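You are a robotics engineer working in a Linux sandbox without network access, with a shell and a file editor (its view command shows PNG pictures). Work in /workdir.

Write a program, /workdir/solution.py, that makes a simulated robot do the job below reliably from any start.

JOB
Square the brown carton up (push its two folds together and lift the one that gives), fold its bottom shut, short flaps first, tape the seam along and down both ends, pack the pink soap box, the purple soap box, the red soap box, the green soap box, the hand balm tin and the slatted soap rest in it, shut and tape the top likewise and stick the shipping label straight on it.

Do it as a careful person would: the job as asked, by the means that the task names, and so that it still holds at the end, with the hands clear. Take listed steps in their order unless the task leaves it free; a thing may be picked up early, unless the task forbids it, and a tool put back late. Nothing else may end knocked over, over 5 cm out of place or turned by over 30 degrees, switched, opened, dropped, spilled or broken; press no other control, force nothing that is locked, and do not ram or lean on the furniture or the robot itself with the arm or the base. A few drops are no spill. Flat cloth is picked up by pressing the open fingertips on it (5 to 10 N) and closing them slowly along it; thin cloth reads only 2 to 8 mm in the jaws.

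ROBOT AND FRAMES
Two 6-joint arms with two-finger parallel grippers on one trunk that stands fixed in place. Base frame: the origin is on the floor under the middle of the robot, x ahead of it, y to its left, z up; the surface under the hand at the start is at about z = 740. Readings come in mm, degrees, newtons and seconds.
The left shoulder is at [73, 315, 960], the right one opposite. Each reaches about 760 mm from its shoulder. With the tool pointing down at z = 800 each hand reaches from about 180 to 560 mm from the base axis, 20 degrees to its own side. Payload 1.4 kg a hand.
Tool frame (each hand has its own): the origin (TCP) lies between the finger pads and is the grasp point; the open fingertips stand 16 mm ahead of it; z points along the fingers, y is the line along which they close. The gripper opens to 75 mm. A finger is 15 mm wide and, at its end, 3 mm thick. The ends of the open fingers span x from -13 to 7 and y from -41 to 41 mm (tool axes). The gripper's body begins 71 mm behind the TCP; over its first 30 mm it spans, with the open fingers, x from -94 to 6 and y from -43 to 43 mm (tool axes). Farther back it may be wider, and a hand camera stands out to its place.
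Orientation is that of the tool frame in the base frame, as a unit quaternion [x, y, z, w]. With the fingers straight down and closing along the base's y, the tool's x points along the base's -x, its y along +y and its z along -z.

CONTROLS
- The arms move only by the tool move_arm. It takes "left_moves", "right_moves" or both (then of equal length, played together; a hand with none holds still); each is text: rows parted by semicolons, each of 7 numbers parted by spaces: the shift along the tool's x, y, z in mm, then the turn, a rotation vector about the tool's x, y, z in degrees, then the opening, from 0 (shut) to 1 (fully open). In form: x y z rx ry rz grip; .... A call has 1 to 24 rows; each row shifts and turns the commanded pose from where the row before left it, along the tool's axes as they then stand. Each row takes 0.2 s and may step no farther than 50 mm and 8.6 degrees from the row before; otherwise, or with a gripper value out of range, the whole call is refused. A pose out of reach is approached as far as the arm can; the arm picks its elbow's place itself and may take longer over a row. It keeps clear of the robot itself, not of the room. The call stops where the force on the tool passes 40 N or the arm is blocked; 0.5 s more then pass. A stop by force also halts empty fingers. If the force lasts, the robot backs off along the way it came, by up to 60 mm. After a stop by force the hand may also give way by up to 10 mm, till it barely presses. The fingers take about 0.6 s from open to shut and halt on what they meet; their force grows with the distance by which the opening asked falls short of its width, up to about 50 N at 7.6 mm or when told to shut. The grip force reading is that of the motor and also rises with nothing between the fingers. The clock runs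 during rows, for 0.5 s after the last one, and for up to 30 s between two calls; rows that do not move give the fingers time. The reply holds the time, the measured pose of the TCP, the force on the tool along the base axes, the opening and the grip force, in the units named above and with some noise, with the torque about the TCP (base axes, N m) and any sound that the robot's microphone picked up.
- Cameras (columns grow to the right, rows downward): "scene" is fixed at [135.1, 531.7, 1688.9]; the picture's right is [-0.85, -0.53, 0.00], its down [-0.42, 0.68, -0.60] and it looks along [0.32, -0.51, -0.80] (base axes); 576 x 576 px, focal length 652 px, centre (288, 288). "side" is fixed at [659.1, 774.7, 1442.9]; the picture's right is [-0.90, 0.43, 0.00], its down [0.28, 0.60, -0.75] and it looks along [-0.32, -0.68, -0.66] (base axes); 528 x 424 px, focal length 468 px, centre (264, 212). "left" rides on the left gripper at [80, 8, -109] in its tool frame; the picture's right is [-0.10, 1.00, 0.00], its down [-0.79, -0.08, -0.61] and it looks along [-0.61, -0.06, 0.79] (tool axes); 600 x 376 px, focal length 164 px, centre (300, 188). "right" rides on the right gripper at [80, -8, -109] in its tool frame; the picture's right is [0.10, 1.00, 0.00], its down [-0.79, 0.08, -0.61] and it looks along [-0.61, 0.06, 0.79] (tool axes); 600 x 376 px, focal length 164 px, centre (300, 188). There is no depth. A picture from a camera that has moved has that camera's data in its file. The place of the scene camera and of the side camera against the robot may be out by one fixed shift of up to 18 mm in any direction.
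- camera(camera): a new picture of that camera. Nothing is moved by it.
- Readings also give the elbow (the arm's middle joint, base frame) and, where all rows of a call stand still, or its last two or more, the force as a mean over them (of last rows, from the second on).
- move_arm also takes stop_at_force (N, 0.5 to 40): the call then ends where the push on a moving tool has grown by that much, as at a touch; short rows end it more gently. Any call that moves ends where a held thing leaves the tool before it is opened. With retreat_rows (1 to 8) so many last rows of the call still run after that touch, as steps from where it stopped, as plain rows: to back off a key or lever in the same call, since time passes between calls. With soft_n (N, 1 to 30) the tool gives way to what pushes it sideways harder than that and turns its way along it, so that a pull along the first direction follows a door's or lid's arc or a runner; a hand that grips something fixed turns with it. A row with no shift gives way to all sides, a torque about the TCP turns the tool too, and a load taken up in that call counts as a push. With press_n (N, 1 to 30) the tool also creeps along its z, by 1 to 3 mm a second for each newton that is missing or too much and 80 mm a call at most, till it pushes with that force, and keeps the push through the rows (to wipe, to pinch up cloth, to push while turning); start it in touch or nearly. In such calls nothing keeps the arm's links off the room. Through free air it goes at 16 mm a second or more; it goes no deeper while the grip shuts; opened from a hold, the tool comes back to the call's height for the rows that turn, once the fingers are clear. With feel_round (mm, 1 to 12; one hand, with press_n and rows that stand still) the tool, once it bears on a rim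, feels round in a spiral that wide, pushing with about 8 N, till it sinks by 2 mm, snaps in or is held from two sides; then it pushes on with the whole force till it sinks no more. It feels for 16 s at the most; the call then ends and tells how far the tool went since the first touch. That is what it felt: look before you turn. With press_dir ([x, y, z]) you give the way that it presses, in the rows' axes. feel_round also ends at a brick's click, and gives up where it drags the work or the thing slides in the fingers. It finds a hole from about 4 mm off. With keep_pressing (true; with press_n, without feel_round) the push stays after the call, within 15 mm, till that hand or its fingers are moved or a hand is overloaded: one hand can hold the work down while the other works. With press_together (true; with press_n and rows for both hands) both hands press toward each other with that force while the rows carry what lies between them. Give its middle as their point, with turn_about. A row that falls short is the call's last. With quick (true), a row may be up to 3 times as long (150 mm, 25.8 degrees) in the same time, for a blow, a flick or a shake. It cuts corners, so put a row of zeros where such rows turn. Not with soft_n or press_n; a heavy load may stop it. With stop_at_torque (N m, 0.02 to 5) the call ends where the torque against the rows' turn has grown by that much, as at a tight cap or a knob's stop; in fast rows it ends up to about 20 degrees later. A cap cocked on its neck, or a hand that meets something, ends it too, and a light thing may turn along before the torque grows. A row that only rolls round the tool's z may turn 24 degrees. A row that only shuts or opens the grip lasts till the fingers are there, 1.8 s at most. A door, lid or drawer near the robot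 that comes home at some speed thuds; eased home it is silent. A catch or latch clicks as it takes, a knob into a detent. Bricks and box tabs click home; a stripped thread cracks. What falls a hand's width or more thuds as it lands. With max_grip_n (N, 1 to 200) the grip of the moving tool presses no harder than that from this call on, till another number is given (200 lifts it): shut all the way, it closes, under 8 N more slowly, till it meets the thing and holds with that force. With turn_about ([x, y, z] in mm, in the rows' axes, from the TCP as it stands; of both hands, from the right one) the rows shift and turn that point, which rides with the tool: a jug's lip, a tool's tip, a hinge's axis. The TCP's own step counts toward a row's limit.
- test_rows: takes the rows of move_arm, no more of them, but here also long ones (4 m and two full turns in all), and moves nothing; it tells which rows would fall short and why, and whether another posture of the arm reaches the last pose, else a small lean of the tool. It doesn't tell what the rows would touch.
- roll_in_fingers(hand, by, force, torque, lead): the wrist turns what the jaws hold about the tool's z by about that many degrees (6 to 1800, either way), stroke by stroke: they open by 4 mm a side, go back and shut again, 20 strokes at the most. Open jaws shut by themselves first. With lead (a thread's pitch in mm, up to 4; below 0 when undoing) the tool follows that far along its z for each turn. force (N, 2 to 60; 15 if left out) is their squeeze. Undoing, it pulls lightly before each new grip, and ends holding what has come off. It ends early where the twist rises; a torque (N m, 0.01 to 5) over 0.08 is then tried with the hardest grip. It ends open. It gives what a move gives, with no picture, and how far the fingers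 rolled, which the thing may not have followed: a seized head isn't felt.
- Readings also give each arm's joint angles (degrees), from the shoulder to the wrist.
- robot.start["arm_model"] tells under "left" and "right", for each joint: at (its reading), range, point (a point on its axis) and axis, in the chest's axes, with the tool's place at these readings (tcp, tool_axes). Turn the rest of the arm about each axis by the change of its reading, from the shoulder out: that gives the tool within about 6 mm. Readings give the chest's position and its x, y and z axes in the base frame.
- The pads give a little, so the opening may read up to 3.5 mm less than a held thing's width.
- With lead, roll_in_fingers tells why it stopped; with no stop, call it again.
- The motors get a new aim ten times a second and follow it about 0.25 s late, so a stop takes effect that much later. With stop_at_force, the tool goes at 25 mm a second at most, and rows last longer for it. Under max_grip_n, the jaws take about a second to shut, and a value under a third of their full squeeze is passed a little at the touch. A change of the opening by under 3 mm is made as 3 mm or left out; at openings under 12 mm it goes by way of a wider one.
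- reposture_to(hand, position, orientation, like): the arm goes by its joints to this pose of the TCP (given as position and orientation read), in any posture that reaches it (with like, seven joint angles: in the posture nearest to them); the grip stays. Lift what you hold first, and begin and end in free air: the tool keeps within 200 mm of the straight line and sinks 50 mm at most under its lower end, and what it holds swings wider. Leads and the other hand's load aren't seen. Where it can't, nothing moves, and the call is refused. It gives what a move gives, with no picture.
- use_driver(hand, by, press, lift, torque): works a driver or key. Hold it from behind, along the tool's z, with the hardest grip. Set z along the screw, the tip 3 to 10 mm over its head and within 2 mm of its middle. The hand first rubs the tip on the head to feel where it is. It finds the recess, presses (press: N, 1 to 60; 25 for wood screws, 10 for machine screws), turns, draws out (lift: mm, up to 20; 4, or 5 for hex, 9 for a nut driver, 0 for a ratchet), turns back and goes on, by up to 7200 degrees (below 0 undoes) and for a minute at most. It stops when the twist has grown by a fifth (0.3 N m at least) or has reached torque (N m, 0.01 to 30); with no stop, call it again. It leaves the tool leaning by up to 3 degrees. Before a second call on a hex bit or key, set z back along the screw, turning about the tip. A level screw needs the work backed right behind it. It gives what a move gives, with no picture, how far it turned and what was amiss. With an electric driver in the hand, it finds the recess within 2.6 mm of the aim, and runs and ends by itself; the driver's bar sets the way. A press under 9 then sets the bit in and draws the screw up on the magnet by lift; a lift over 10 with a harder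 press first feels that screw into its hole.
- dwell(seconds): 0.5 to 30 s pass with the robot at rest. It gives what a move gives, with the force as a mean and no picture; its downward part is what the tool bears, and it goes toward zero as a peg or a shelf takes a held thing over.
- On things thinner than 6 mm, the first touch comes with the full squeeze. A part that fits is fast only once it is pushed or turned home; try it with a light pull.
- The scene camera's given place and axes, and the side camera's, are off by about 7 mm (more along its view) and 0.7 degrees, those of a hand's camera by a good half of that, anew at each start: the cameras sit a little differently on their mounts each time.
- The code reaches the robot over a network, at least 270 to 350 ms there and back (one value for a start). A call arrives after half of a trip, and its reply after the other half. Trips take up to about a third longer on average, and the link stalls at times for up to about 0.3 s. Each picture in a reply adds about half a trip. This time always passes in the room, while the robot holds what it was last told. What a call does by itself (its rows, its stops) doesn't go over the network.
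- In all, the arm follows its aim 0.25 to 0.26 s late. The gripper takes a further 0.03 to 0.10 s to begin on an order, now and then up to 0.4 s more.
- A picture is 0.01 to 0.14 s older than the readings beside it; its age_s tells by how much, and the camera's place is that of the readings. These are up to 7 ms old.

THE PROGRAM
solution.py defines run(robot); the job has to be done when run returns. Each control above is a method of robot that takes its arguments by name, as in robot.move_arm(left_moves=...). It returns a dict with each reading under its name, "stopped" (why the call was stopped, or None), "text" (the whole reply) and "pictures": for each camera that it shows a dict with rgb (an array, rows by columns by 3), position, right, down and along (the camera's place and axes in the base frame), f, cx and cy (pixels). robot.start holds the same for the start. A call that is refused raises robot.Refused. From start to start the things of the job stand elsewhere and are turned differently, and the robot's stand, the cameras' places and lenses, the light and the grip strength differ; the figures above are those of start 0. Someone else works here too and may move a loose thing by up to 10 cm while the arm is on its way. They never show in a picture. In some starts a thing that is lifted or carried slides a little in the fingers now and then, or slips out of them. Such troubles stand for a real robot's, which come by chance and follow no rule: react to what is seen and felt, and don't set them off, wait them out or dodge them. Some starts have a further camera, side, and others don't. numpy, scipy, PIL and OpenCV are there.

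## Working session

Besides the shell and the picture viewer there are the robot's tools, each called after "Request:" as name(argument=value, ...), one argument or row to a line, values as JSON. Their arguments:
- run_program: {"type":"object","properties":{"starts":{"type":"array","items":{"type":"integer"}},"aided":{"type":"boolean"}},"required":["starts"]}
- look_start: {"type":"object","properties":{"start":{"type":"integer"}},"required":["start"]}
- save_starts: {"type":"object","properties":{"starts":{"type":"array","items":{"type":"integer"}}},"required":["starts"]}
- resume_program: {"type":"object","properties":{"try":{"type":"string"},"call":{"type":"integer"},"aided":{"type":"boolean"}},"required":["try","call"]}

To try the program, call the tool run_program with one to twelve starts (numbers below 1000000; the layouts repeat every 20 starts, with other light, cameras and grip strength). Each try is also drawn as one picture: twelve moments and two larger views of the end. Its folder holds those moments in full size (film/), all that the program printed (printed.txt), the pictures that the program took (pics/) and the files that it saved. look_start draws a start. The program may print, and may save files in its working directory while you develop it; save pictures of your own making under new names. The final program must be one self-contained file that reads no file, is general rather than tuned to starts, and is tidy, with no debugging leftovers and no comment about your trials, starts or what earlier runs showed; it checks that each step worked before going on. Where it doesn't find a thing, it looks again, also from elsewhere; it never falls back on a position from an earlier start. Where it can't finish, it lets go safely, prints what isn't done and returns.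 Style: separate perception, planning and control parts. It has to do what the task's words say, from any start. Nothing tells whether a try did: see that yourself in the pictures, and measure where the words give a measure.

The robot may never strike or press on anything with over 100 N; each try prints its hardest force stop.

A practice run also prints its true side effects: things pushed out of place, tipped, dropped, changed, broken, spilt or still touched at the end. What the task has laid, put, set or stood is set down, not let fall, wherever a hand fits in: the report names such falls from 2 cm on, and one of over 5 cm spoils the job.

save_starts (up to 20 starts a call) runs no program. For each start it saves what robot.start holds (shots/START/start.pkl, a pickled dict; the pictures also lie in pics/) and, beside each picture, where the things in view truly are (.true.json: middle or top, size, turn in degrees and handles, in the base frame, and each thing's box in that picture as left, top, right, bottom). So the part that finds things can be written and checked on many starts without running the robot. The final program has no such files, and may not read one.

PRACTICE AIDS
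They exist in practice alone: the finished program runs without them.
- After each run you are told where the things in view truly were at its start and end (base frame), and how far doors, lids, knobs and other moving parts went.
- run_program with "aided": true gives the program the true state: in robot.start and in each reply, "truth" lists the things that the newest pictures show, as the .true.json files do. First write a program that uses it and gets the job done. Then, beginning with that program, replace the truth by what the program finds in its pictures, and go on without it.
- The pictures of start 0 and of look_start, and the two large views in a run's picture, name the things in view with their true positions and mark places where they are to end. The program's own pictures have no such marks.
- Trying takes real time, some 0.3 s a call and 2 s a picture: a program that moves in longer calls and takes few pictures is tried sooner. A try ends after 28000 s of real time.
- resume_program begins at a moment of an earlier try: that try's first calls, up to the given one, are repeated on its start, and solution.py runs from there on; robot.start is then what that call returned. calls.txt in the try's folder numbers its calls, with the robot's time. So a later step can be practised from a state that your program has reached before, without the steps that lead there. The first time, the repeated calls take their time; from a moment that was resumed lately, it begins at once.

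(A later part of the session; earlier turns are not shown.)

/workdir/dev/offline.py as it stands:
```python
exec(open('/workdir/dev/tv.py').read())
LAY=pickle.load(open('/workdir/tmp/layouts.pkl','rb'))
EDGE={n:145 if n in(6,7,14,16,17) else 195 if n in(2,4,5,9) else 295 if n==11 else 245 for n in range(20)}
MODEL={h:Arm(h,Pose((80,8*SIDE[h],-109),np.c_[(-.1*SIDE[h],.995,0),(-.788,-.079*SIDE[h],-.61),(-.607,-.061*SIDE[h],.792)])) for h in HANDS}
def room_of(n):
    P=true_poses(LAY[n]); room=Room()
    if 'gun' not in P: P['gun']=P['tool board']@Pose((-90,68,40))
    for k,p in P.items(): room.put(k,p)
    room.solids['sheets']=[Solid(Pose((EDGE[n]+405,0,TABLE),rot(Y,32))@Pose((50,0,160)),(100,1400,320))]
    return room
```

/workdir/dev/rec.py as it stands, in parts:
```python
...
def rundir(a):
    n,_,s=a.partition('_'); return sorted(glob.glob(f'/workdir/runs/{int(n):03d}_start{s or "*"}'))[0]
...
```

```bash
cd /workdir && cat src/y_dev.py | head -125; python3 - <<'E'
exec(open('/workdir/dev/rec.py').read().split("if __name__")[0])
d=rundir('84_44')
import os
print([f for f in os.listdir(d) if not f.startswith(('v0','s0','ck_'))])
E
grep -n "heard" runs/084_start44/log.txt | tail -30 | cut -c1-200; sed -n 580,600p runs/084_start44/calls.txt | cut -c1-200
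```

```text
# ---------------- development hooks ----------------
import pickle, time, traceback, glob, os
np.set_printoptions(precision=1,suppress=True,linewidth=250)
class D: f=None; n=0; seen={}; all={}; nv=0; step=''; aided=False; cell=None
def log(*a):
    if D.f is None: D.f=open('log.txt','w')
    print(*a,file=D.f,flush=True)
def fp(P): return f"({P.p[0]:.0f},{P.p[1]:.0f},{P.yaw:.1f})"
def freeze(o):
    if isinstance(o,dict): return {k:freeze(v) for k,v in o.items()}
    if type(o) in (list,tuple): return type(o)(freeze(v) for v in o)
    if type(o).__name__ in ('Pose','Solid','Room','Carton','CartonOnEnd','Arm','View'): return {'__c':type(o).__name__,**freeze(o.__dict__)}
    return o
def thaw(o):
    if isinstance(o,dict):
        d={k:thaw(v) for k,v in o.items() if k!='__c'}
        if '__c' not in o: return d
        x=object.__new__(globals()[o['__c']]); x.__dict__.update(d); return x
    if type(o) in (list,tuple): return type(o)(thaw(v) for v in o)
    return o
def state(c): return freeze(dict(cell={k:v for k,v in c.__dict__.items() if k not in('arms','plan')},told=c.arms.told,opening=c.arms.opening,model=c.arms.model,n=D.n,all=D.all))
def keep_view(v):
    pickle.dump(dict(view=freeze({k:x for k,x in v.__dict__.items()}),truth=D.seen,step=D.step,state=state(D.cell)),open(f'v{D.n:04d}_{v.hand[0]}.pkl','wb'))
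class Spy:
    def __init__(s,r): s.r=r; s.start=r.start; s.Refused=r.Refused
    def __getattr__(s,k):
        def call(**kw):
            r=getattr(s.r,k)(**kw); D.n+=1
            if k=='camera':
                D.seen={t['name']:t for t in r.get('truth',[])}; D.all.update(D.seen)
            else:
                a=D.cell.arms
                with open('rec.pkl','ab') as f: pickle.dump(dict(n=D.n,step=D.step,aim={h:(a.told[h].p,a.told[h].R) for h in HANDS},**{q:v for q,v in r.items() if q not in('pictures','truth')}),f)
                extra=[l for l in r['text'].split('\n') if not l.startswith(('time_s','left_','right_','chest','stops so far','head pan','left joints','right joints'))]
                extra=[e for e in extra if not e.startswith('heard: rip') or 'snap' in e]
                if extra and 'stop_at_force' not in kw: log(f'   TEXT[{D.n}]',[e[:160] for e in extra])
            return r
        return call
def true_carton(T):
    A=[];B=[]
    for w,(y,z) in {'front':(0,-81.7),'back':(0,81.7),'left':(111.7,0),'right':(-111.7,0)}.items():
        t=T.get('brown carton' if w=='front' else f'brown carton {w} wall')
        if t: A.append((0,y,z)); B.append(t['centre'])
        for e,k in (('bottom',-1),('top',1)):
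            t=T.get(f'brown carton {w} {e} flap')
            if t: A.append((k*(46.5 if y else 50.5),y,z)); B.append(t['pivot'])
    A=np.array(A,float);B=np.array(B,float)
    if len(A)<3: return None
    R=Rotation.align_vectors(B-B.mean(0),A-A.mean(0))[0].as_matrix(); return Pose(B.mean(0)-R@A.mean(0),R)
def truth(cell,tag,cam='scene'):
    """log the true carton; with a tag a scene picture is taken first"""
    if not D.aided: return
    if tag is not None:
        r=cell.arms.robot.camera(camera=cam)
        if tag: cv2.imwrite(f's{D.n:04d}_{tag}.jpg',r['pictures'][cam]['rgb'][...,::-1])
    T=D.seen; C=true_carton(T); lw=T.get('brown carton left wall',{}).get('now'); txt=''
    if C is not None and lw is not None and lw<75 or C is None:
        t=T.get('brown carton'); txt=f"front {t['centre']} {wrap(t['yaw']+90,180)}" if t else ''
    else:
        yaw=wrap(heading(C.R[:,1])-90,180) if abs(C.R[2,1])<.7 else heading(C.R[:,2])
        txt=f"({C.p[0]:.0f},{C.p[1]:.0f},{yaw:.1f}) z{C.p[2]-TABLE:.0f} up{C.R[2]*57}"
        if cell.carton is not None and abs(C.R[2,0])>.9:
            W=upright(C.p,cell.carton.place.yaw+wrap(yaw-cell.carton.place.yaw,180)).inv(); fl=['?']*4
            for k,t in T.items():
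                if 'flap' in k and 'carton' in k:
                    p=W.apply(t['pivot'])
                    if p[2]>0: fl[int(p[0]>0) if abs(p[0])>abs(p[1]) else 2+int(p[1]>0)]=f"{t['now']:.0f}"
            txt+=' flaps '+' '.join(fl)
        else: txt+=' '+' '.join(f"{''.join(w[0] for w in k[13:].split()).upper()}={t['now']:.0f}" for k,t in T.items() if 'flap' in k and 'carton' in k and abs(t['now'])>2 and abs(t['now']-90)>2)
    log(f"      [{D.n}] TRUE {tag or ''} {txt} shear {lw}")
def true_pose(n,T=None):
    T=T or D.seen; t=T.get({'gun':'red tape gun','feeder':'shipping label'}.get(n,n))
    if not t: return None
    if n=='gun': return upright(t['handles'][0],t['yaw'])
    return upright(t['centre'],t['yaw']+(0 if 'rest' in n else 90))
def true_error(n,P):
    T=true_pose(n)
    return '' if T is None else f"err {np.r_[P.p[:2]-T.p[:2],wrap(P.yaw-T.yaw,180)]} z{T.p[2]-TABLE:.0f}"
def log_gun(cell,tag,pic=''):
    a=cell.arms; G=a.pose('right')@cell.holds['right'][1].inv(); W=cell.carton.place.shifted(Z*cell.carton.top).inv(); txt=''
    if D.aided:
        r=a.robot.camera(camera='scene'); t=D.seen.get('red tape gun')
        if pic: cv2.imwrite(f's{D.n:04d}_{pic}.jpg',r['pictures']['scene']['rgb'][...,::-1])
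        if t:
            h=vec(*t['handles'][0]); R=Rotation.align_vectors([unit(t['centre']-h),G.R[:,2]],[unit(vec(94.3,17.2,0)),Z],weights=[100,1])[0].as_matrix()
            txt=f"true {W.apply(Pose(h,R).apply(ROLLER))} handle in hand {G.inv().apply(h)}"
    log(f"   [{D.n}] {tag} roller {W.apply(G.apply(ROLLER))} {txt} F {W.R@a.force('right')} w{a.width('right')}")
def log_label(cell,tag,L):
    a=cell.arms; txt=''
    if D.aided:
        cell.view('right'); r=a.robot.camera(camera='scene'); t=D.all.get('shipping label'); cv2.imwrite(f's{D.n:04d}_{tag}.jpg',r['pictures']['scene']['rgb'][...,::-1])
        if t: txt=f"label {L.inv().apply(t['centre'])} yaw {wrap(t['yaw']+90-L.yaw,180):.1f} tilt {t['tilt']} z {t['foot_top_z']}"
    log(f"   [{D.n}] {tag} tip {L.inv().apply(a.tip('right'))} w{a.width('right')} {txt}")
def log_things(cell):
    o=[]
    for n,k,f in (('gun','red tape gun',lambda t:(t['handles'][0],t['yaw'])),('feeder','shipping label',lambda t:(t['centre'],t['yaw']+90)),('carton','brown carton',lambda t:(t['centre'],t['yaw']+90))):
        if k in D.all: p,y=f(D.all[k]); P=cell.room.poses[n]; o.append(f"{n} {fp(P)} err {np.r_[P.p[:2]-p[:2],wrap(P.yaw-y,180)]}")
    log('  ',*o)
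def log_trouble(cell,e):
    if type(e) is SystemError: raise e
    log(f'!! [{D.n}]',repr(e)[:170],[f"{f.name}:{f.lineno}" for f in traceback.extract_tb(e.__traceback__)[1:-1]]); truth(cell,'trouble')
def run(robot):
    D.aided='truth' in robot.start; first=0; ck=None
    if robot.start['time_s']>1:
        ck=pickle.load(open(FROM,'rb'))
        Arms.__init__=lambda s,r:s.__dict__.update(robot=r,reading=r.start,heard=[],**{k:thaw(ck[k]) for k in('told','opening','model')})
    cell=D.cell=Cell(Spy(robot))
    if ck:
        cell.__dict__.update(thaw(ck['cell'])); cell.carton_may_be=[]; cell.carton and (cell.carton.__dict__.setdefault('taped',False),cell.carton.__dict__.setdefault('contents',{}),[cell.carton.__dict__.setdefault(k,v) for k,v in Carton(Pose(),1).__dict__.items()]); cell.shear=None if ck['next']>2 else cell.shear; cell.plan.room=cell.room; first=ck['next']; D.n=ck['n']; D.all=ck['all']
    t0=time.time()
    try:
        for i,step in enumerate(STEPS[:globals().get('UPTO',99)]):
            if i<first: continue
            D.step=step.__name__; log(f"== {i} {D.step} [{D.n}] t={cell.arms.reading['time_s']} real {time.time()-t0:.0f}")
            if not do(cell,step): log('!! GAVE UP'); clear_up(cell); return
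            cell.arms.dwell(.5); r=cell.arms.reading
            pickle.dump(dict(state(cell),next=i+1,at=r['left_position']),open(f"ck_{i:02d}_{r['time_s']:.1f}.pkl",'wb'))
        log(f"== END [{D.n}] t={cell.arms.reading['time_s']} real {time.time()-t0:.0f}")
    except Exception as e:
        log(f'!! [{D.n}]',repr(e),[f"{f.name}:{f.lineno}" for f in traceback.extract_tb(e.__traceback__)[1:]]); truth(cell,'fail')
['log.txt', 'film', 'calls.txt', 'solution.py', 'rec.pkl', 'printed.txt', 'pics', 'film.png']
94:   TEXT[230] ['heard: snap']
267:   TEXT[589] ['heard: rip, snap, rip']
271:   TEXT[595] ['heard: snap']
303:   TEXT[655] ['heard: snap, rip']
307:   TEXT[661] ['heard: snap']
580 1178.6 s camera
581 1181.2 s move_arm
582 1181.6 s camera
583 1184.2 s move_arm
584 1184.6 s camera
585 1186.6 s move_arm
586 1187.0 s camera
587 1189.6 s move_arm
588 1190.0 s camera
589 1191.8 s move_arm
590 1192.2 s camera
591 1192.7 s camera
592 1194.2 s move_arm
593 1196.3 s move_arm
594 1200.7 s move_arm
595 1206.8 s move_arm
596 1212.5 s move_arm
597 1216.5 s move_arm
598 1218.2 s move_arm
599 1220.1 s move_arm
600 1222.1 s move_arm
```

```bash
cd /workdir && ./lg 84 "" 2>/dev/null | grep -E "####|\[-150 -43|\[1[12][0-9] |\[90 14" | sed 's/handle in hand.*F/F/' | cut -c1-130; cat src/c_things.py
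```

```text
#### 084_start44
 [200] [-150 -43 0 0 0] roller [-0.5 -153.2 -40.9] true [-2.7 -150.9 -38.9] F [1.2 -1.4 -2.4] w21.9
 [223] [90 14 42 1.5 -8 ] roller [1.6 95.7 9.5] true [-0 95.1 15.9] F [-0.5 -0.3 5.9] w21.9
 [225] [122 13 43 1.5 -3 ] roller [-3.4 134.8 -1.2] true [-3.6 139 0.7] F [-1.9 -0.5 -4.5] w21.9
 [227] [118 -18 49 -3 -2] roller [-2.8 119.1 -25.7] true [-1.9 127.3 -25.1] F [0.7 1.8 -2.5] w21.9
 [229] [115 -43 50 -5 -1.5] roller [2.1 117.5 -47.8] true [2.5 126.1 -46 ] F [-0.2 5.5 -2.5] w21.9
 [231] [115 -45 36 -4 0] roller [6.3 118.7 -44.8] true [6.4 127.6 -44.5] F [1.7 5.3 -6 ] w21.9
 [561] [-150 -43 0 0 0] roller [-0.2 -153.8 -38.9] true [-3.6 -153 -36.5] F [0.3 -0.3 -3 ] w21.9
 [584] [90 14 42 1.5 -8 ] roller [-0.6 92.5 10.1] true [-3.4 89.8 15.8] F [0.9 -0.3 4.5] w21.9
 [586] [122 13 43 1.5 -3 ] roller [-5 134.2 -4.2] true [-8.6 137.2 -3.8] F [-1.4 -0.7 -4.4] w21.9
 [588] [118 -18 49 -3 -2] roller [-4.9 118.3 -30.6] true [-6.8 122 -27.9] F [0.4 2.2 -2.1] w21.9
 [590] [115 -43 50 -5 -1.5] roller [2.1 117.2 -53.8] true [1.7 122.7 -51.7] F [-0.5 5 -1.6] w21.9
 [627] [-150 -43 0 0 0] roller [9.4 -152 -31.2] true [11.6 -151 -27.6] F [3.1 -6.7 -1.6] w21.9
 [650] [90 14 42 1.5 -8 ] roller [0.6 84.4 6 ] true [0.9 83.4 15.7] F [0.2 0.3 5.6] w21.9
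 [652] [122 13 43 1.5 -3 ] roller [-10 128.3 -14.5] true [-7.3 133.8 -10.8] F [0.3 0.5 -4.8] w21.9
 [654] [118 -18 49 -3 -2] roller [-3.4 116.5 -42.7] true [1.3 124.8 -39 ] F [-0.4 2.6 -2.1] w21.9
 [656] [115 -43 50 -5 -1.5] roller [3.6 115 -64.9] true [8.1 125.5 -62.2] F [0.4 7 -1.6] w21.9
#### 084_start45
 [198] [-150 -43 0 0 0] roller [0.9 -148.4 -45.6] true [1.9 -144.6 -45.3] F [0.6 -3 -3.6] w21.8
 [221] [90 14 42 1.5 -8 ] roller [1.5 97.5 14 ] true [1.3 98.3 15.8] F [-0 -0.4 3.1] w21.8
 [223] [122 13 43 1.5 -3 ] roller [-3.4 138 3.1] true [-3.7 140.7 2 ] F [0.4 -0.9 -4.1] w21.8
 [225] [118 -18 49 -3 -2] roller [-5.4 122.1 -22.4] true [-2.6 128.5 -24 ] F [-0 2.4 -3.1] w21.8
 [227] [115 -43 50 -5 -1.5] roller [0.8 120.2 -45.6] true [2.4 128.7 -48 ] F [0.1 5 -3.1] w21.8
 [229] [115 -45 36 -4 0] roller [4.7 122.3 -43.1] true [6.2 131 -46 ] F [0.4 5.3 -5.5] w21.8
#### 084_start51
#### 084_start54
 [209] [-150 -43 0 0 0] roller [-0.1 -148.4 -47.4] true [-4.2 -145.6 -48.4] F [0.5 1.3 -4.5] w21.8
 [232] [90 14 42 1.5 -8 ] roller [1.4 97.4 15.4] true [1 97.7 15.8] F [-0.1 -0.6 5.2] w21.8
 [234] [122 13 43 1.5 -3 ] roller [-5.9 137 1.7] true [-5.1 140.7 -1.1] F [0 -0.3 -5.9] w21.8
 [236] [118 -18 49 -3 -2] roller [-4.1 122 -22.1] true [-2.6 126.3 -23.4] F [-0.2 2.5 -2.3] w21.8
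 [238] [115 -43 50 -5 -1.5] roller [3.1 120.5 -44.5] true [4.5 127.3 -46.7] F [-0.7 5.2 -1.9] w21.8
 [240] [115 -45 36 -4 0] roller [6.8 122.5 -42.4] true [7.2 130.8 -46.7] F [0.5 6.4 -4.7] w21.8
#### 084_start55
 [198] [-150 -43 0 0 0] roller [0 -146.5 -45.8] true [-0.9 -145.7 -45.4] F [-0.2 -4 -3.3] w21.8
 [221] [90 14 42 1.5 -8 ] roller [2.9 95.8 16.6] true [4.3 97.1 15.3] F [0.4 -0.7 5.8] w21.8
 [223] [122 13 43 1.5 -3 ] roller [-5.7 137.9 3.1] true [-2 139.2 0.5] F [0.5 1 -2.8] w21.8
 [225] [118 -18 49 -3 -2] roller [-4.1 124 -23.8] true [1.2 127.8 -27.5] F [-0.7 1.7 -3.2] w21.8
 [227] [115 -43 50 -5 -1.5] roller [0.7 122.1 -45.6] true [4.9 128.1 -50.3] F [0.6 6.7 -1.8] w21.8
 [229] [115 -45 36 -4 0] roller [4.9 124.3 -43.5] true [8.6 130.8 -48.1] F [2.2 5 -7.2] w21.8
#### 084_start61
 [216] [-150 -43 0 0 0] roller [0.9 -151.4 -41.4] true [-2.9 -147.5 -40.4] F [2.8 -4.5 -2.4] w21.9
 [239] [90 14 42 1.5 -8 ] roller [1.6 95.8 14.2] true [0.2 97.7 15.1] F [1 -0.7 3.6] w21.9
 [241] [122 13 43 1.5 -3 ] roller [-3 138.6 0.8] true [-3.8 141 -0 ] F [-1.2 -0.3 -5.1] w21.9
 [243] [118 -18 49 -3 -2] roller [-3.9 122.1 -24.2] true [-2.8 127.2 -25.7] F [2.2 3.7 -2.5] w21.9
 [245] [115 -43 50 -5 -1.5] roller [1.5 120.1 -47 ] true [2.7 127.4 -49 ] F [-0.1 5.6 -2.3] w21.9
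 [247] [115 -45 36 -4 0] roller [5.3 122.4 -45.1] true [4.6 130.5 -47.7] F [1 5.8 -6.4] w21.9
#### 084_start66
 [208] [-150 -43 0 0 0] roller [-0.2 -149 -50.1] true [-3.3 -146.3 -48.1] F [0.8 -1.1 -5.8] w21.8
 [231] [90 14 42 1.5 -8 ] roller [3.6 100 13.1] true [4.1 98.7 16.4] F [0.6 -0.5 5.4] w21.8
 [233] [122 13 43 1.5 -3 ] roller [-4.3 136.9 3 ] true [-2.6 138 3.8] F [-0.5 -0.3 -5.7] w21.8
 [235] [118 -18 49 -3 -2] roller [-0.9 124.1 -22.5] true [2.4 128.9 -22.4] F [-0.8 2.9 -3.4] w21.8
 [237] [115 -43 50 -5 -1.5] roller [2.3 121.9 -43.9] true [6.5 128.1 -44.6] F [1.7 6.3 -2.1] w21.8
 [239] [115 -45 36 -4 0] roller [5.8 124.7 -41.2] true [6.3 134.4 -43.1] F [1.4 5.5 -5.7] w21.9
#### 084_start76
 [208] [-150 -43 0 0 0] roller [0.7 -150.5 -44.8] true [0.2 -143.9 -44.1] F [1.3 -3.7 -2.9] w21.8
 [231] [90 14 42 1.5 -8 ] roller [1.4 96.7 15.7] true [2.9 98.7 15.2] F [2.1 -1.4 4.9] w21.8
 [233] [122 13 43 1.5 -3 ] roller [-5 139 3.3] true [-3.7 139.5 0.8] F [-0.8 -1.2 -5 ] w21.8
 [235] [118 -18 49 -3 -2] roller [-4.7 124.4 -24.2] true [-2 130.1 -28 ] F [1.5 3.8 -1.7] w21.8
 [237] [115 -43 50 -5 -1.5] roller [2.2 122.9 -46.8] true [5.3 129.6 -50.3] F [-0.6 3.2 -5.3] w21.8
 [239] [115 -45 36 -4 0] roller [5.4 124.5 -43.7] true [8.3 132.1 -46.9] F [-2.7 8 -5 ] w21.8
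# --------------------------------------------------------------------------------------
# The things of the job
# --------------------------------------------------------------------------------------
TABLE = 740.0
SHEET_LEAN = 32.0


class Solid:
    """A box, or a drum round its z axis. stuff says how it looks; without stuff it only hides and hinders."""

    def __init__(self, pose, size, stuff=None, drum=False):
        self.pose, self.size, self.stuff, self.drum = pose, np.array(size, float), stuff, drum


class Solids:
    """Several solids, stacked for quick questions."""

    def __init__(self, solids):
        self.R = np.array([s.pose.R for s in solids])
        self.p = np.array([s.pose.p for s in solids])
        self.half = np.array([s.size for s in solids]) / 2
        self.drums = np.array([s.drum for s in solids])

    def gaps(self, balls):
        """The distance from each ball to the nearest solid."""
        local = np.abs((balls[None, :, :3] - self.p[:, None]) @ self.R)
        local[self.drums, :, :2] = np.linalg.norm(local[self.drums, :, :2], axis=2, keepdims=True) * (1, 0)
        beyond = local - self.half[:, None]
        distance = np.linalg.norm(np.maximum(beyond, 0), axis=2) + np.minimum(beyond.max(axis=2), 0)
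        return (distance - balls[:, 3]).min(axis=0)

    def gap(self, balls):
        return self.gaps(balls).min()

    def hits(self, origin, rays):
        """How far along each ray (in ray lengths) each solid is met."""
        start = (origin - self.p)[:, None] @ self.R
        ahead = rays[None] @ self.R + 1e-9
        a, b = (-self.half[:, None] - start) / ahead, (self.half[:, None] - start) / ahead
        if self.drums.any():
            s, d, radius = start[self.drums, :, :2], ahead[self.drums, :, :2], self.half[self.drums, :1]
            middle = -(s * d).sum(axis=2) / (d * d).sum(axis=2)
            chord = np.sqrt(np.maximum(middle ** 2 - ((s * s).sum(axis=2) - radius ** 2) / (d * d).sum(axis=2), 0))
            a[self.drums, :, 0], b[self.drums, :, 0] = middle - chord, middle + chord
        near, far = np.minimum(a, b).max(axis=2), np.maximum(a, b).min(axis=2)
        return np.where((near < far) & (near > 0), near, np.inf)


class Room:
    """What stands where: the solids and the pose of each thing, by name."""

    def __init__(self):
        self.poses = {}
        self.solids = {"table": [Solid(Pose((500, 0, TABLE - 50)), (1400, 2400, 100))],
                       "robot": [Solid(Pose((20, 0, 804)), (292, 760, 124)), Solid(Pose((0, 0, 1200)), (60, 60, 700))]
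                       + [Solid(Pose(arm_base(hand) - 60 * Z), (110, 110, 120), drum=True) for hand in HANDS]}

    def put(self, name, pose, solids=None):
        self.poses[name] = pose
        self.solids[name] = SHAPES[name](pose) if solids is None else solids

    def remove(self, name):
        self.solids.pop(name, None)

    def without(self, *names):
        return [solid for name, solids in self.solids.items() if name not in names for solid in solids]

    def floor_under(self, point, but):
        """The height of the top of what lies under a point of the bench, within a hand's width."""
        above = vec(*point[:2], TABLE + 100)
        return above[2] - Solids(self.without(but, "robot")).hits(above, -Z[None]).min()

    def obstacles(self, *but):
        return Solids(self.without(*but))


# The carton's own frame lies in the middle of the squared tube: x across the seam, y along it, z through it.
CARD = 3.5
HALF_WIDTH, HALF_LENGTH, FLAP = 81.7, 111.7, 80.0  # to the middle of the card
LONG_HINGE, SHORT_HINGE = 50.5, 46.5
NEAR, FAR, RIGHT, LEFT = range(4)  # the long flaps at -x and +x, the short ones at -y and +y
OPEN, SHUT = (0, 0, 0, 0), (90, 90, 90, 90)
ON_FLAPS, ON_BOTTOM = LONG_HINGE + FLAP + 0.5, LONG_HINGE + CARD / 2  # height of the middle as it stands
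FLAT_SHEAR = 2.0
FOLD_LEFT, FOLD_RIGHT = 110.0, -270.0  # of the flat carton, from the middle of the wall that lies lowest


def carton_solids(middle, upper=OPEN, lower=OPEN, shear=90.0):
    across = vec(sin(shear), -cos(shear), 0) * (HALF_WIDTH - CARD / 2)
    first = -X * (HALF_WIDTH - CARD / 2)
    along = Y * (HALF_LENGTH - CARD / 2)
    walls = ((first, 180), (first + 2 * across, 0), (first + across - along, shear + 180), (first + across + along, shear))
    solids = []
    for i, (centre, facing) in enumerate(walls):
        length, hinge = (2 * HALF_LENGTH, LONG_HINGE) if i < 2 else (2 * HALF_WIDTH, SHORT_HINGE)
        wall = middle @ upright(centre, facing) @ Pose(X * CARD / 2)
        solids.append(Solid(wall, (CARD, length, 2 * hinge), "card"))
        for end, angle in ((1, upper[i]), (-1, lower[i])):
            flap = wall @ Pose(end * hinge * Z, rot(Y, -end * angle)) @ Pose(end * FLAP / 2 * Z)
            solids.append(Solid(flap, (CARD, length - 9, FLAP), "card"))
    return solids


def lying_carton(place, shear=FLAT_SHEAR):
    """The carton on a long wall, an open end toward the robot; place is under the middle of that wall."""
    return carton_solids(place @ Pose(Z * (HALF_WIDTH + CARD / 2), np.c_[Z, Y, -X]), shear=shear)


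class Carton:
    """The standing carton: its place on the table, whether it stands on open flaps, how its upper flaps lie
    and whether they are taped, the angle between its walls, and where in it the goods lie."""

    def __init__(self, place, on_flaps, flaps=OPEN):
        self.place, self.on_flaps, self.flaps, self.shear = place, on_flaps, tuple(flaps), 90.0
        self.taped, self.contents = False, {}
        self.middle = ON_FLAPS if on_flaps else ON_BOTTOM
        self.long_hinge, self.short_hinge = self.middle + LONG_HINGE, self.middle + SHORT_HINGE
        self.top = self.long_hinge + CARD / 2
        self.ends = (HALF_LENGTH + CARD / 2,) * 2  # how far it reaches toward -y and +y
        self.hangs_from = (78, 132)  # y and z of a spot on its long walls from which it hangs rolled a quarter turn

    def at(self, place=None, flaps=None, shear=None):
        carton = copy.copy(self)
        carton.place, carton.shear = place or self.place, shear or self.shear
        carton.flaps = self.flaps if flaps is None else tuple(flaps)
        return carton

    def flap(self, which, angle):
        """An upper flap's frame: origin in the middle of its crease, x out of its outer face, z toward its edge."""
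        out, height = (HALF_WIDTH, self.long_hinge) if which in (NEAR, FAR) else (HALF_LENGTH, self.short_hinge)
        return self.place @ upright(height * Z, (180, 0, -90, 90)[which]) @ Pose(out * X, rot(Y, -angle))

    def variants(self):
        """The ways in which a step that was broken off may have left the flaps."""
        states = [SHUT] if self.taped else [self.flaps, OPEN, (0, 0, 50, 50), (0, 0, 92, 92), (0, 31, 88, 88),
                                            (18, 31, 88, 88), (52, 52, 88, 88), SHUT]
        return [self.at(flaps=flaps) for flaps in states]

    def holds(self, point):
        return all(np.abs(self.place.inv().apply(point)[:2]) < (HALF_WIDTH, HALF_LENGTH))

    def attitude(self):
        return Pose(Z * self.middle)

    def solids(self):
        middle = self.place @ self.attitude() @ Pose(Y * HALF_WIDTH * cos(self.shear))
        return carton_solids(middle, self.flaps, OPEN if self.on_flaps else SHUT, self.shear)


class CartonOnEnd(Carton):
    """The carton halfway turned over: on an end wall, its open flaps pointing along y."""

    def __init__(self, place):
        super().__init__(place, on_flaps=False)
        self.middle, self.ends, self.hangs_from = self.ends[0], (ON_BOTTOM, ON_FLAPS), (LONG_HINGE - 8, HALF_LENGTH + 9)

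    def variants(self):
        return [self]

    def attitude(self):
        return Pose(Z * self.middle, rot(X, -90) @ rot(Z, 90 - self.shear))


def resting(size, stuff):
    return lambda place: [Solid(place @ Pose(Z * size[2] / 2), size, stuff)]


# The gun's frame: origin in the handle, x toward the head, z along the roller's axle (up where it lies).
BOARD = 11.0
GUN_HALF, GUN_WEIGHT, GUN_MASS_CENTRE = 29.0, 4.8, vec(124, 10, 0)
ROLL, ROLL_RADIUS = vec(130, 25.5, 0), 53.0
ROLLER, ROLLER_RADIUS = vec(232, -31.5, 0), 14.0
HANDLE_WIDTH, TAPE_WIDTH = 24.0, 48.0


def gun_solids(gun):
    return [Solid(gun @ Pose((6.5, 0, 0)), (125, HANDLE_WIDTH, 26), "red"),
            Solid(gun @ Pose(ROLL), (2 * ROLL_RADIUS, 2 * ROLL_RADIUS, 52), "tape", drum=True),
            Solid(gun @ Pose(ROLL + 26 * Z), (74, 74, 3), "red", drum=True),
            Solid(gun @ Pose((215, -24, 0)), (62, 44, 56))]


def hanging_gun_solids(gun):
    """The gun as it shows from the front: its handle, its roll, and the tape that runs from there to the roller."""
    return gun_solids(gun)[:2] + [Solid(gun @ Pose((198.5, 5.5, 0), rot(Z, -64)), (96, 1, TAPE_WIDTH), "tape"),
                                  Solid(gun @ Pose(ROLLER), (26, 22, TAPE_WIDTH), "tape")]


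# The label's frame: origin in its middle, x along it, into the feeder.
LABEL_SIZE, FEEDER_HEIGHT = vec(114, 76, 0.3), 75.0


def label_solids(label):
    return [Solid(label, LABEL_SIZE, "white")]


def feeder_solids(label):
    return label_solids(label) + [Solid(label @ Pose((30, 0, -FEEDER_HEIGHT / 2 - 0.5)), (110, 120, FEEDER_HEIGHT), "dark")]


# The goods, in the order of packing. Each one's frame lies under its middle, with x along it.
SOAP, TIN, REST = (82, 54, 31), (49, 49, 24), (90, 52, 19)
GOODS = {"pink soap box": SOAP, "purple soap box": SOAP, "red soap box": SOAP, "green soap box": SOAP,
         "hand balm tin": TIN, "slatted soap rest": REST}


def tin_solids(place):
    return [Solid(place @ Pose(Z * (TIN[2] - 1)), (47, 47, 2), "white", drum=True),
            Solid(place @ Pose(Z * (TIN[2] / 2 - 1)), (TIN[0], TIN[1], TIN[2] - 2), drum=True)]


def rest_solids(place):
    return [Solid(place @ Pose((x, 0, REST[2] - 2.5)), (10, REST[1], 5), "slats") for x in range(-40, 41, 16)]


def wall_solids(board):
    """The wall that stands beyond the tool board, with more room left at its door, where the elbow swings."""
    return [Solid(Pose((x, board.p[1] - out - 200, 1100)), (800, 400, 1000)) for x, out in ((550, 250), (-250, 200))]


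SHAPES = {name: resting(SOAP, name.split()[0]) for name in GOODS if "box" in name}
SHAPES.update({"hand balm tin": tin_solids, "slatted soap rest": rest_solids, "carton": lying_carton,
               "goods board": resting((330, 170, BOARD), "wood"), "tool board": resting((320, 250, BOARD), "wood"),
               "gun": gun_solids, "feeder": feeder_solids, "label": label_solids})
```

```bash
cd /workdir && cat src/j_steps.py src/f_plan.py
```

```text
# --------------------------------------------------------------------------------------
# Control: the steps of the job
# --------------------------------------------------------------------------------------
def survey(cell):
    """Looks over the bench from many postures, to find the things and how the arms truly stand."""
    cell.room.solids["unknown"] = [Solid(Pose((450, 0, TABLE + 55)), (700, 1400, 90)),
                                   Solid(Pose((700, 0, 900), rot(Y, SHEET_LEAN)), (100, 900, 500))]
    cell.park("left")
    views = []
    for hand in reversed(HANDS):
        for pose in survey_poses(hand):
            cell.travel(hand, pose, 0)
            views.append(cell.view(hand))
        cell.park(hand)
    cell.room.remove("unknown")
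    sure = map_bench(views, cell.arms.model, cell.room)
    log("   sure", np.array(sure) * 10); log_things(cell)  #DEV
    if min(sure) < 0.3:
        raise Trouble("not all things on the bench can be made out")
    cell.shear, cell.gun_home = FLAT_SHEAR, cell.room.poses["gun"]


def look_at_lying(cell, shears):
    middle = cell.room.poses["carton"](0, -80 * cos(cell.shear), 80 * sin(cell.shear))
    cell.look_for("carton", middle, functools.partial(cell.note_carton, shears=shears))
    return cell.room.poses["carton"]


def slide_flat(cell):
    """Draws the flat carton under two fingertips to where there is room to open it."""
    arms = cell.arms
    for _ in range(3):
        flat = cell.room.poses["carton"]
        goal = cell.plan.opening_place(flat)
        log("   slide to", fp(goal))  #DEV
        if apart(goal, flat) < 1:
            return
        for hand in HANDS:
            cell.travel(hand, on_flat(flat, hand, 90), 0)
        cell.confirm("carton", cell.note_lying, HANDS)
        arms.move({hand: on_flat(flat, hand, 26) for hand in HANDS}, step=25)
        level = {hand: cell.touch(hand, on_flat(flat, hand, -3)).apply(PUSH_TIP)[2] - TABLE for hand in HANDS}
        drag = 3.5 * unit(goal.p - flat.p + 1e-3 * X)
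        arms.move({hand: [on_flat(flat, hand, level[hand], -7 * Z), on_flat(goal, hand, level[hand], drag - 7 * Z),
                          on_flat(goal, hand, level[hand], -7 * Z), on_flat(goal, hand, 90)] for hand in HANDS}, step=10)
        cell.set_lying(goal, FLAT_SHEAR)
        if not cell.note_lying([cell.view(hand) for hand in HANDS], 90):
            look_at_lying(cell, (FLAT_SHEAR,))


def reach_folds(cell):
    """Brings a fingertip down beside each fold. Gives the push, and the heights at which the tips meet the table."""
    arms, push = cell.arms, cell.plan.fold_push(cell.room.poses["carton"])[0]
    log("   push at", fp(push.place), push.tilt)  #DEV
    fold_y, fold_z = right_fold(cell.shear, 0)
    cell.travel("left", push.left(FOLD_LEFT + 15, 110, lean=8), push.OPENING["left"])
    cell.travel("right", push.right(fold_y - 15, fold_z + 100), push.OPENING["right"])
    cell.confirm("carton", cell.note_lying, HANDS)
    push, levels = cell.plan.fold_push(cell.room.poses["carton"])[0], {}
    beside = {"left": lambda z: push.left(FOLD_LEFT + 9, z, lean=8), "right": lambda z: push.right(fold_y - 6, z)}
    for hand in HANDS if cell.shear < 12 else ["left"]:
        arms.go(hand, [beside[hand](40), beside[hand](14)], step=25)
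        levels[hand] = push.tip(hand, cell.touch(hand, beside[hand](-12)))[2]
        log("   level", hand, push.tip(hand, arms.pose(hand)))  #DEV
        if levels[hand] > 3:
            raise Trouble("a fingertip doesn't get down to the table")
    arms.go("right", beside["right"](levels.get("right", fold_z - 20) + 6), step=25)
    return push, levels


def open_folds(cell, push, levels):
    """Pushes the folds together at the height of their creases and lifts the right one, till the carton is half open."""
    arms, low = cell.arms, levels["left"] + 1.5

    def squeeze(force, y, z):
        arms.move({"left": push.left(FOLD_LEFT - 2, low, force), "right": push.right(y, z, force)}, step=8)
        log(f"   push {force} y {y:.0f} z {z:.0f}", *(push.tip(h, arms.pose(h)) for h in HANDS))  #DEV
        return push.tip("left", arms.pose("left"))[1] - push.tip("right", arms.pose("right"))[1]

    for height in (7, 8.5, 5.5):
        level = levels["right"] + height
        squeeze(0, FOLD_RIGHT - 8, level)
        for force, lift in ((0, 0), (8, 0), (SQUEEZE, 0), (SQUEEZE, 15), (SQUEEZE, 30)):
            if squeeze(force, FOLD_RIGHT - 5, level + lift) < FOLD_LEFT - FOLD_RIGHT - 24 - 0.6 * force:
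                raise Trouble("a fingertip slid over a fold")
        for shear, force in ((20, 25), (30, 18), (45, 11)):
            span = squeeze(force, *right_fold(shear, shear / 5 - 4))
        truth(cell, "45")  #DEV
        if span < 340:
            return
        for force, lift in ((8, 60), (8, 20), (4, 0)):
            squeeze(force, FOLD_RIGHT - 5, level + lift)
    raise Trouble("the carton doesn't give")


def raise_walls(cell, push, low):
    """Pushes the half open carton on till it leans the other way, and toward the middle of the bench."""
    arms, aside = cell.arms, sidestep(push.place)

    def squeeze(shear, force, rise, lean, shift=0.0):
        y, z = right_fold(max(shear, cell.shear), 6)
        arms.move({"left": push.left(FOLD_LEFT - shift, low + rise, force, lean), "right": push.right(y - shift, z, force)},
                  step=10)
        log(f"   raise {shear} {push.shear(*map(arms.pose, HANDS)):.0f}", *(push.tip(h, arms.pose(h)) for h in HANDS))  #DEV
        return push.shear(*map(arms.pose, HANDS))

    squeeze(60, 7, 0, 22)
    squeeze(65, 6, 12, 22)
    squeeze(82, 5, 13, 30, aside)
    push.place, push.tilt = push.place @ Pose(-aside * Y), 10
    cell.set_lying(cell.room.poses["carton"] @ Pose(-aside * Y), 90)
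    if not any(squeeze(99, force, 13, 37) > 99 for force in (3, 5, 7, 9)):
        raise Trouble("the carton doesn't come square")
    truth(cell, "up")  #DEV


def square_up(cell):
    """Opens the flat carton, and bends it well past square so that it springs back to square."""
    arms = cell.arms
    if cell.shear >= 80:
        return
    if cell.shear < 12:
        slide_flat(cell)
    push, levels = reach_folds(cell)
    if cell.shear < 12:
        open_folds(cell, push, levels)
    raise_walls(cell, push, levels["left"] + 1.5)
    arms.go("right", push.right(*right_fold(106, 10), 2, down=9), step=5)
    arms.go("left", [push.left(FOLD_LEFT + 35, 40, lean=40), push.left(FOLD_LEFT + 135, 140)], step=25)
    truth(cell, "held")  #DEV
    arms.go("right", [push.right(*right_fold(shear, 10), down=down) for shear, down in ((115, 7), (126, 4))], step=10)
    arms.go("right", [push.right(*right_fold(shear, 10)) for shear in (135, 143)], stop_at_force=12)
    arms.dwell(8)
    truth(cell, "over")  #DEV
    arms.go("right", [push.right(*right_fold(shear, 2)) for shear in (130, 120, 110, 100, 90)]
            + [push.right(*right_fold(85, -50))], step=15)
    look_at_lying(cell, (87,))
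    if cell.shear < 80:
        raise Trouble("the carton sprang back")


def push_away(cell, by):
    """Pushes the lying tube away from the robot."""
    tube = cell.room.poses["carton"]
    cell.park("right")
    cell.travel("left", behind_flap(tube, 12, 45), 0)
    cell.arms.go("left", [behind_flap(tube, 12), behind_flap(tube, -by), behind_flap(tube, 12 - by),
                          behind_flap(tube, 12 - by, 45)], step=10)
    cell.set_lying(tube @ Pose(by * X), cell.shear)
    look_at_lying(cell, (cell.shear,))


def stand_up(cell):
    """Stands the squared carton on its top flaps, bottom up."""
    if not cell.carton:
        square_up(cell)
        tumble(cell)
    cell.shear = None


def tumble(cell):
    arms, carton = cell.arms, Carton(Pose(), on_flaps=True)
    carton = carton.at(cell.plan.folding_place(carton))
    if cell.room.poses["carton"].p[0] < 350:
        push_away(cell, 380 - cell.room.poses["carton"].p[0])
    hand, way, ease = cell.plan.tumble(cell.room.poses["carton"], carton.place)
    log("   tumble", hand, "to", fp(carton.place), f"{ease:.2f}")  #DEV
    cell.park(other(hand))
    cell.travel(hand, way[0], 60)
    cell.confirm("carton", cell.note_lying, [hand])
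    arms.go(hand, way[1], step=15)
    cell.pinch(hand, "flap", 1.5, 6)
    truth(cell, "pinched")  #DEV
    cell.carton_may_be = [carton]
    arms.go(hand, way[2:-2], step=20, turn=6)
    truth(cell, "hanging")  #DEV
    arms.go(hand, way[-2], step=8)
    arms.grip(hand, 30)
    arms.go(hand, way[-1], step=25)
    cell.set_standing(carton)
    cell.look_at_carton()


def push_flaps(cell, which, pose, opening, stages):
    """Folds two flaps at once, by stages counted from where each one rests. Each hand aims ahead by as much as it lags."""
    arms, carton = cell.arms, cell.carton
    lead = {hand: np.zeros(3) for hand in HANDS}

    def angle(hand, stage):
        return stage + carton.flaps[which[hand]] * max(0, 1 - stage / 90)

    for hand in HANDS:
        cell.travel(hand, pose(carton, hand, angle(hand, 0), 40).shifted(15 * Z), opening)
    cell.confirm("carton", cell.note_standing, HANDS)
    arms.move({hand: pose(carton, hand, angle(hand, 0), 16) for hand in HANDS})
    for last, stage in zip((0, *stages), stages):
        axes = {hand: carton.flap(which[hand], angle(hand, stage)).R for hand in HANDS}
        arms.move({hand: [pose(carton, hand, angle(hand, part)).shifted(axes[hand] @ lead[hand])
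                          for part in ((last + stage) / 2, stage)] for hand in HANDS}, step=15)
        for hand in HANDS:
            lag = pose(carton, hand, angle(hand, stage)).apply(PUSH_TIP) - arms.pose(hand).apply(PUSH_TIP)
            lead[hand] += axes[hand].T @ lag * (1 if stage < 45 else 0.7)
            lead[hand] *= min(1, 35 / np.linalg.norm(lead[hand]))
    log(f"   flaps {stage}", *lead.values()); truth(cell, "")  #DEV


def push_short_flaps(cell, *last_stages):
    push_flaps(cell, SHORT_OF, on_short_flap, 20, (15, 27, 40, 55, 72, *last_stages))


def twist_far_flap(cell, meanwhile=lambda: None):
    """Folds the far long flap over the short ones, far enough to keep them down."""
    arms, carton = cell.arms, cell.carton
    arms.go("right", far_flap_pinch(carton, carton.flaps[FAR]), 45, step=25)
    cell.pinch("right", "flap", 1.5, 6)
    arms.go("right", [far_flap_pinch(carton, angle) for angle in (15, 30, 45)], turn=5)
    truth(cell, "t45")  #DEV
    meanwhile()
    arms.go("right", far_flap_pinch(carton, 60), turn=5)
    arms.dwell(5)
    truth(cell, "t60")  #DEV
    let_go_of_flap(cell, "right", far_flap_pinch(carton, 34))
    cell.set_standing(carton.at(flaps=(0, 31, *np.maximum(carton.flaps[2:], 85))))
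    flaps = cell.look_at_flaps()
    if flaps[FAR] < 20 or min(flaps[2:]) < 70:
        raise Trouble("the long flap doesn't keep the short ones down")


def overbend_short_flaps(cell):
    """Bends the empty carton's short flaps right in, so that they stay level by themselves."""
    make_room(cell, folding_moves, move_to_fold)
    arms, carton = cell.arms, cell.carton
    push_short_flaps(cell, 91, 115, 140, OVERBEND)
    arms.dwell(4)
    arms.move({hand: [on_short_flap(carton, hand, angle, 3) for angle in (140, 115, 90, 65, 40)] for hand in HANDS}, step=25)
    cell.set_standing(carton.at(flaps=(0, 0, 92, 92)))
    if min(cell.look_at_flaps()[2:]) < 83:
        raise Trouble("the short flaps sprang back")


def fold_over_short_flaps(cell):
    if cell.carton.flaps[FAR] < 24:
        cell.park("left")
        cell.travel("right", far_flap_pinch(cell.carton, cell.carton.flaps[FAR]) @ Pose(-60 * Z), 45)
        cell.confirm("carton", cell.note_standing, ["right"])
        twist_far_flap(cell)


def hold_and_fold_over(cell):
    """Folds the full carton's short flaps in, and holds both with one hand till a long flap lies over them."""
    make_room(cell, folding_moves, move_to_fold)
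    arms, carton = cell.arms, cell.carton
    push_short_flaps(cell, 91)
    arms.move({"right": arms.aim("right").shifted(carton.place.R @ (25 * X)),
               "left": across_short_flaps(carton, 47, 3, 28, (4, 0), x=-5)}, {"left": 0}, step=15)
    arms.go("left", [across_short_flaps(carton, y, height, lean) for y, height, lean in ((22, 7, 28), (-47, 9, 30), (-47, 1, 32))],
            step=15)
    arms.go("left", across_short_flaps(carton, -47, -1, 38, (4, 4)), turn=4)
    truth(cell, "bar")  #DEV
    pressing = arms.pose("right")
    arms.go("right", [pressing.shifted(carton.place.R @ away) for away in ((0, -25, 30), (0, -70, 100))], step=25)
    arms.go("right", far_flap_pinch(carton, 0) @ Pose(-60 * Z), 45, step=25)
    away = [across_short_flaps(carton, *pose) for pose in ((-42, 18, 36), (0, 32, 34), (35, 100, 30, (0, 0), -30))]
    twist_far_flap(cell, lambda: arms.go("left", away, step=25))


def carry(cell, goal):
    """Takes the standing carton by its near flap to goal, and keeps hold of the flap."""
    arms, carton = cell.arms, cell.carton
    hold = near_flap_pinch(carton, carton.flaps[NEAR])
    cell.park("right")
    cell.travel("left", hold @ Pose(-60 * Z), 45)
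    cell.confirm("carton", cell.note_standing, ["left"])
    cell.carton_may_be = [carton.at(carton.place.toward(goal, part)) for part in (0.5, 1)]
    arms.go("left", hold, step=25)
    cell.pinch("left", "flap", 1.5, 6)
    arms.go("left", [near_flap_pinch(carton.at(carton.place.toward(goal, part).shifted(2 * Z)), 0)
                     for part in np.linspace(0, 1.03, 9)[1:]], step=20, turn=5)
    cell.set_standing(carton.at(goal))
    arms.go("left", near_flap_pinch(cell.carton, 0))
    truth(cell, "carried")  #DEV


def make_room(cell, moves, move_carton):
    """Has the carton moved if the moves to come can't be made where it stands."""
    if cell.plan.ease(moves(cell.carton), cell.room.obstacles("table", "carton", *GOODS)) < 0:
        log("   make room")  #DEV
        move_carton(cell)


def let_go_of_flap(cell, hand, pinch):
    cell.arms.go(hand, pinch)
    cell.arms.grip(hand, 24)
    cell.arms.go(hand, pinch @ Pose(-70 * Z))


def turn_to_tape(cell):
    """Takes the carton to where it is taped, and bends its near flap over the crease's stiff start."""
    goal = cell.plan.taping_place(cell.carton)
    log("   taping place", fp(goal))  #DEV
    carry(cell, goal)
    cell.arms.go("left", [near_flap_pinch(cell.carton, angle) for angle in (12, 24, 35)], turn=5)
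    cell.arms.dwell(3)
    truth(cell, "t35")  #DEV
    let_go_of_flap(cell, "left", near_flap_pinch(cell.carton, 20))
    cell.set_standing(cell.carton.at(flaps=(18, 26, 84, 84)))
    cell.look_at_carton()


def fold_long_flaps(cell):
    """Presses both long flaps down, so that they spring back no more than halfway."""
    arms, carton = cell.arms, cell.carton
    push_flaps(cell, LONG_OF, on_long_flap, 50, (12, 25, 40, 57, 76, 94))
    arms.dwell(8)
    arms.move({hand: [arms.pose(hand).shifted(up * Z) for up in (10, 65)] for hand in HANDS}, step=20)
    cell.set_standing(carton.at(flaps=(51, 51, 87, 87)))
    if min(cell.look_at_flaps()[:2]) < 42:
        raise Trouble("the long flaps sprang back")


# --------------------------------------------------------------------------------------
# Planning: ways through the room
# --------------------------------------------------------------------------------------
def route(arm, start, goal, opening, obstacles, other_arm, held=(), room_wanted=22.0):
    """Poses from start to goal that keep the arm and what it holds (balls in the tool frame) clear,
    and by how many mm the best way found falls short of that."""

    def gap(q):
        pose = arm.at(q)
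        if arm.margin(pose) < -1:
            return -99.0
        balls = np.vstack([arm_balls(arm.hand, pose, opening), placed(pose, held)])
        return min(obstacles.gap(balls), ball_gap(balls, other_arm) - 15)

    q0, q1 = arm.joints(start), arm.joints(goal)
    if q0 is None or q1 is None:
        return [goal], 0.0
    gap0, gap1 = gap(q0), gap(q1)
    chance = np.random.default_rng(0)
    best, least = None, np.inf
    for trial in range(400):
        spread = vec(12, 14, 14, 14, 8, 8) * min(1.8, 0.4 + trial / 40)
        parts = np.sort(chance.uniform(0, 1, 0 if trial == 0 else 1 if trial < 80 else 2))
        vias = [np.clip(q0 + (q1 - q0) * t + chance.normal(size=6) * spread, JOINT_LOW + 5, JOINT_HIGH - 5)
                for t in parts]
        knots = [q0, *vias, q1]
        way = np.vstack([np.linspace(a, b, int(np.abs((b - a) * (1.5, 1.5, 1, 1, 1, 0.7)).max() / 6) + 2)[1:]
                         for a, b in zip(knots, knots[1:])])
        short = 0.0
        for i in chance.permutation(len(way)):
            wanted = min(room_wanted, gap0 - 1 + 4 * (i + 1), gap1 - 1 + 4 * (len(way) - 1 - i))
            short = max(short, wanted - gap(way[i]))
            if short >= least:
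                break
        if short < least:
            best, least = way, short
        if least == 0:
            break
    return [arm.at(q) for q in best[:-1]] + [goal], least


def parked(hand):
    return tip_pose(vec(290, 350 * SIDE[hand], 1010), rot(Y, -12) @ DOWN)


def survey_poses(hand):
    """Views of the table from postures unlike enough to show all of an arm's errors."""
    postures = ((-24, -8, 100, 68, 0, -24), (-9, -9, 133, 22, 21, 42), (-3, 42, 75, 75, -43, 2),
                (-1, 7, 123, 79, -39, -81), (-57, -27, 160, -10, 6, -64), (-53, 22, 97, 68, 40, -37),
                (-61, 14, 110, 65, 25, 105))
    mirror = vec(SIDE[hand], 1, 1, 1, SIDE[hand], SIDE[hand])
    return [arm_chain(hand, mirror * posture)[0] for posture in postures]
```

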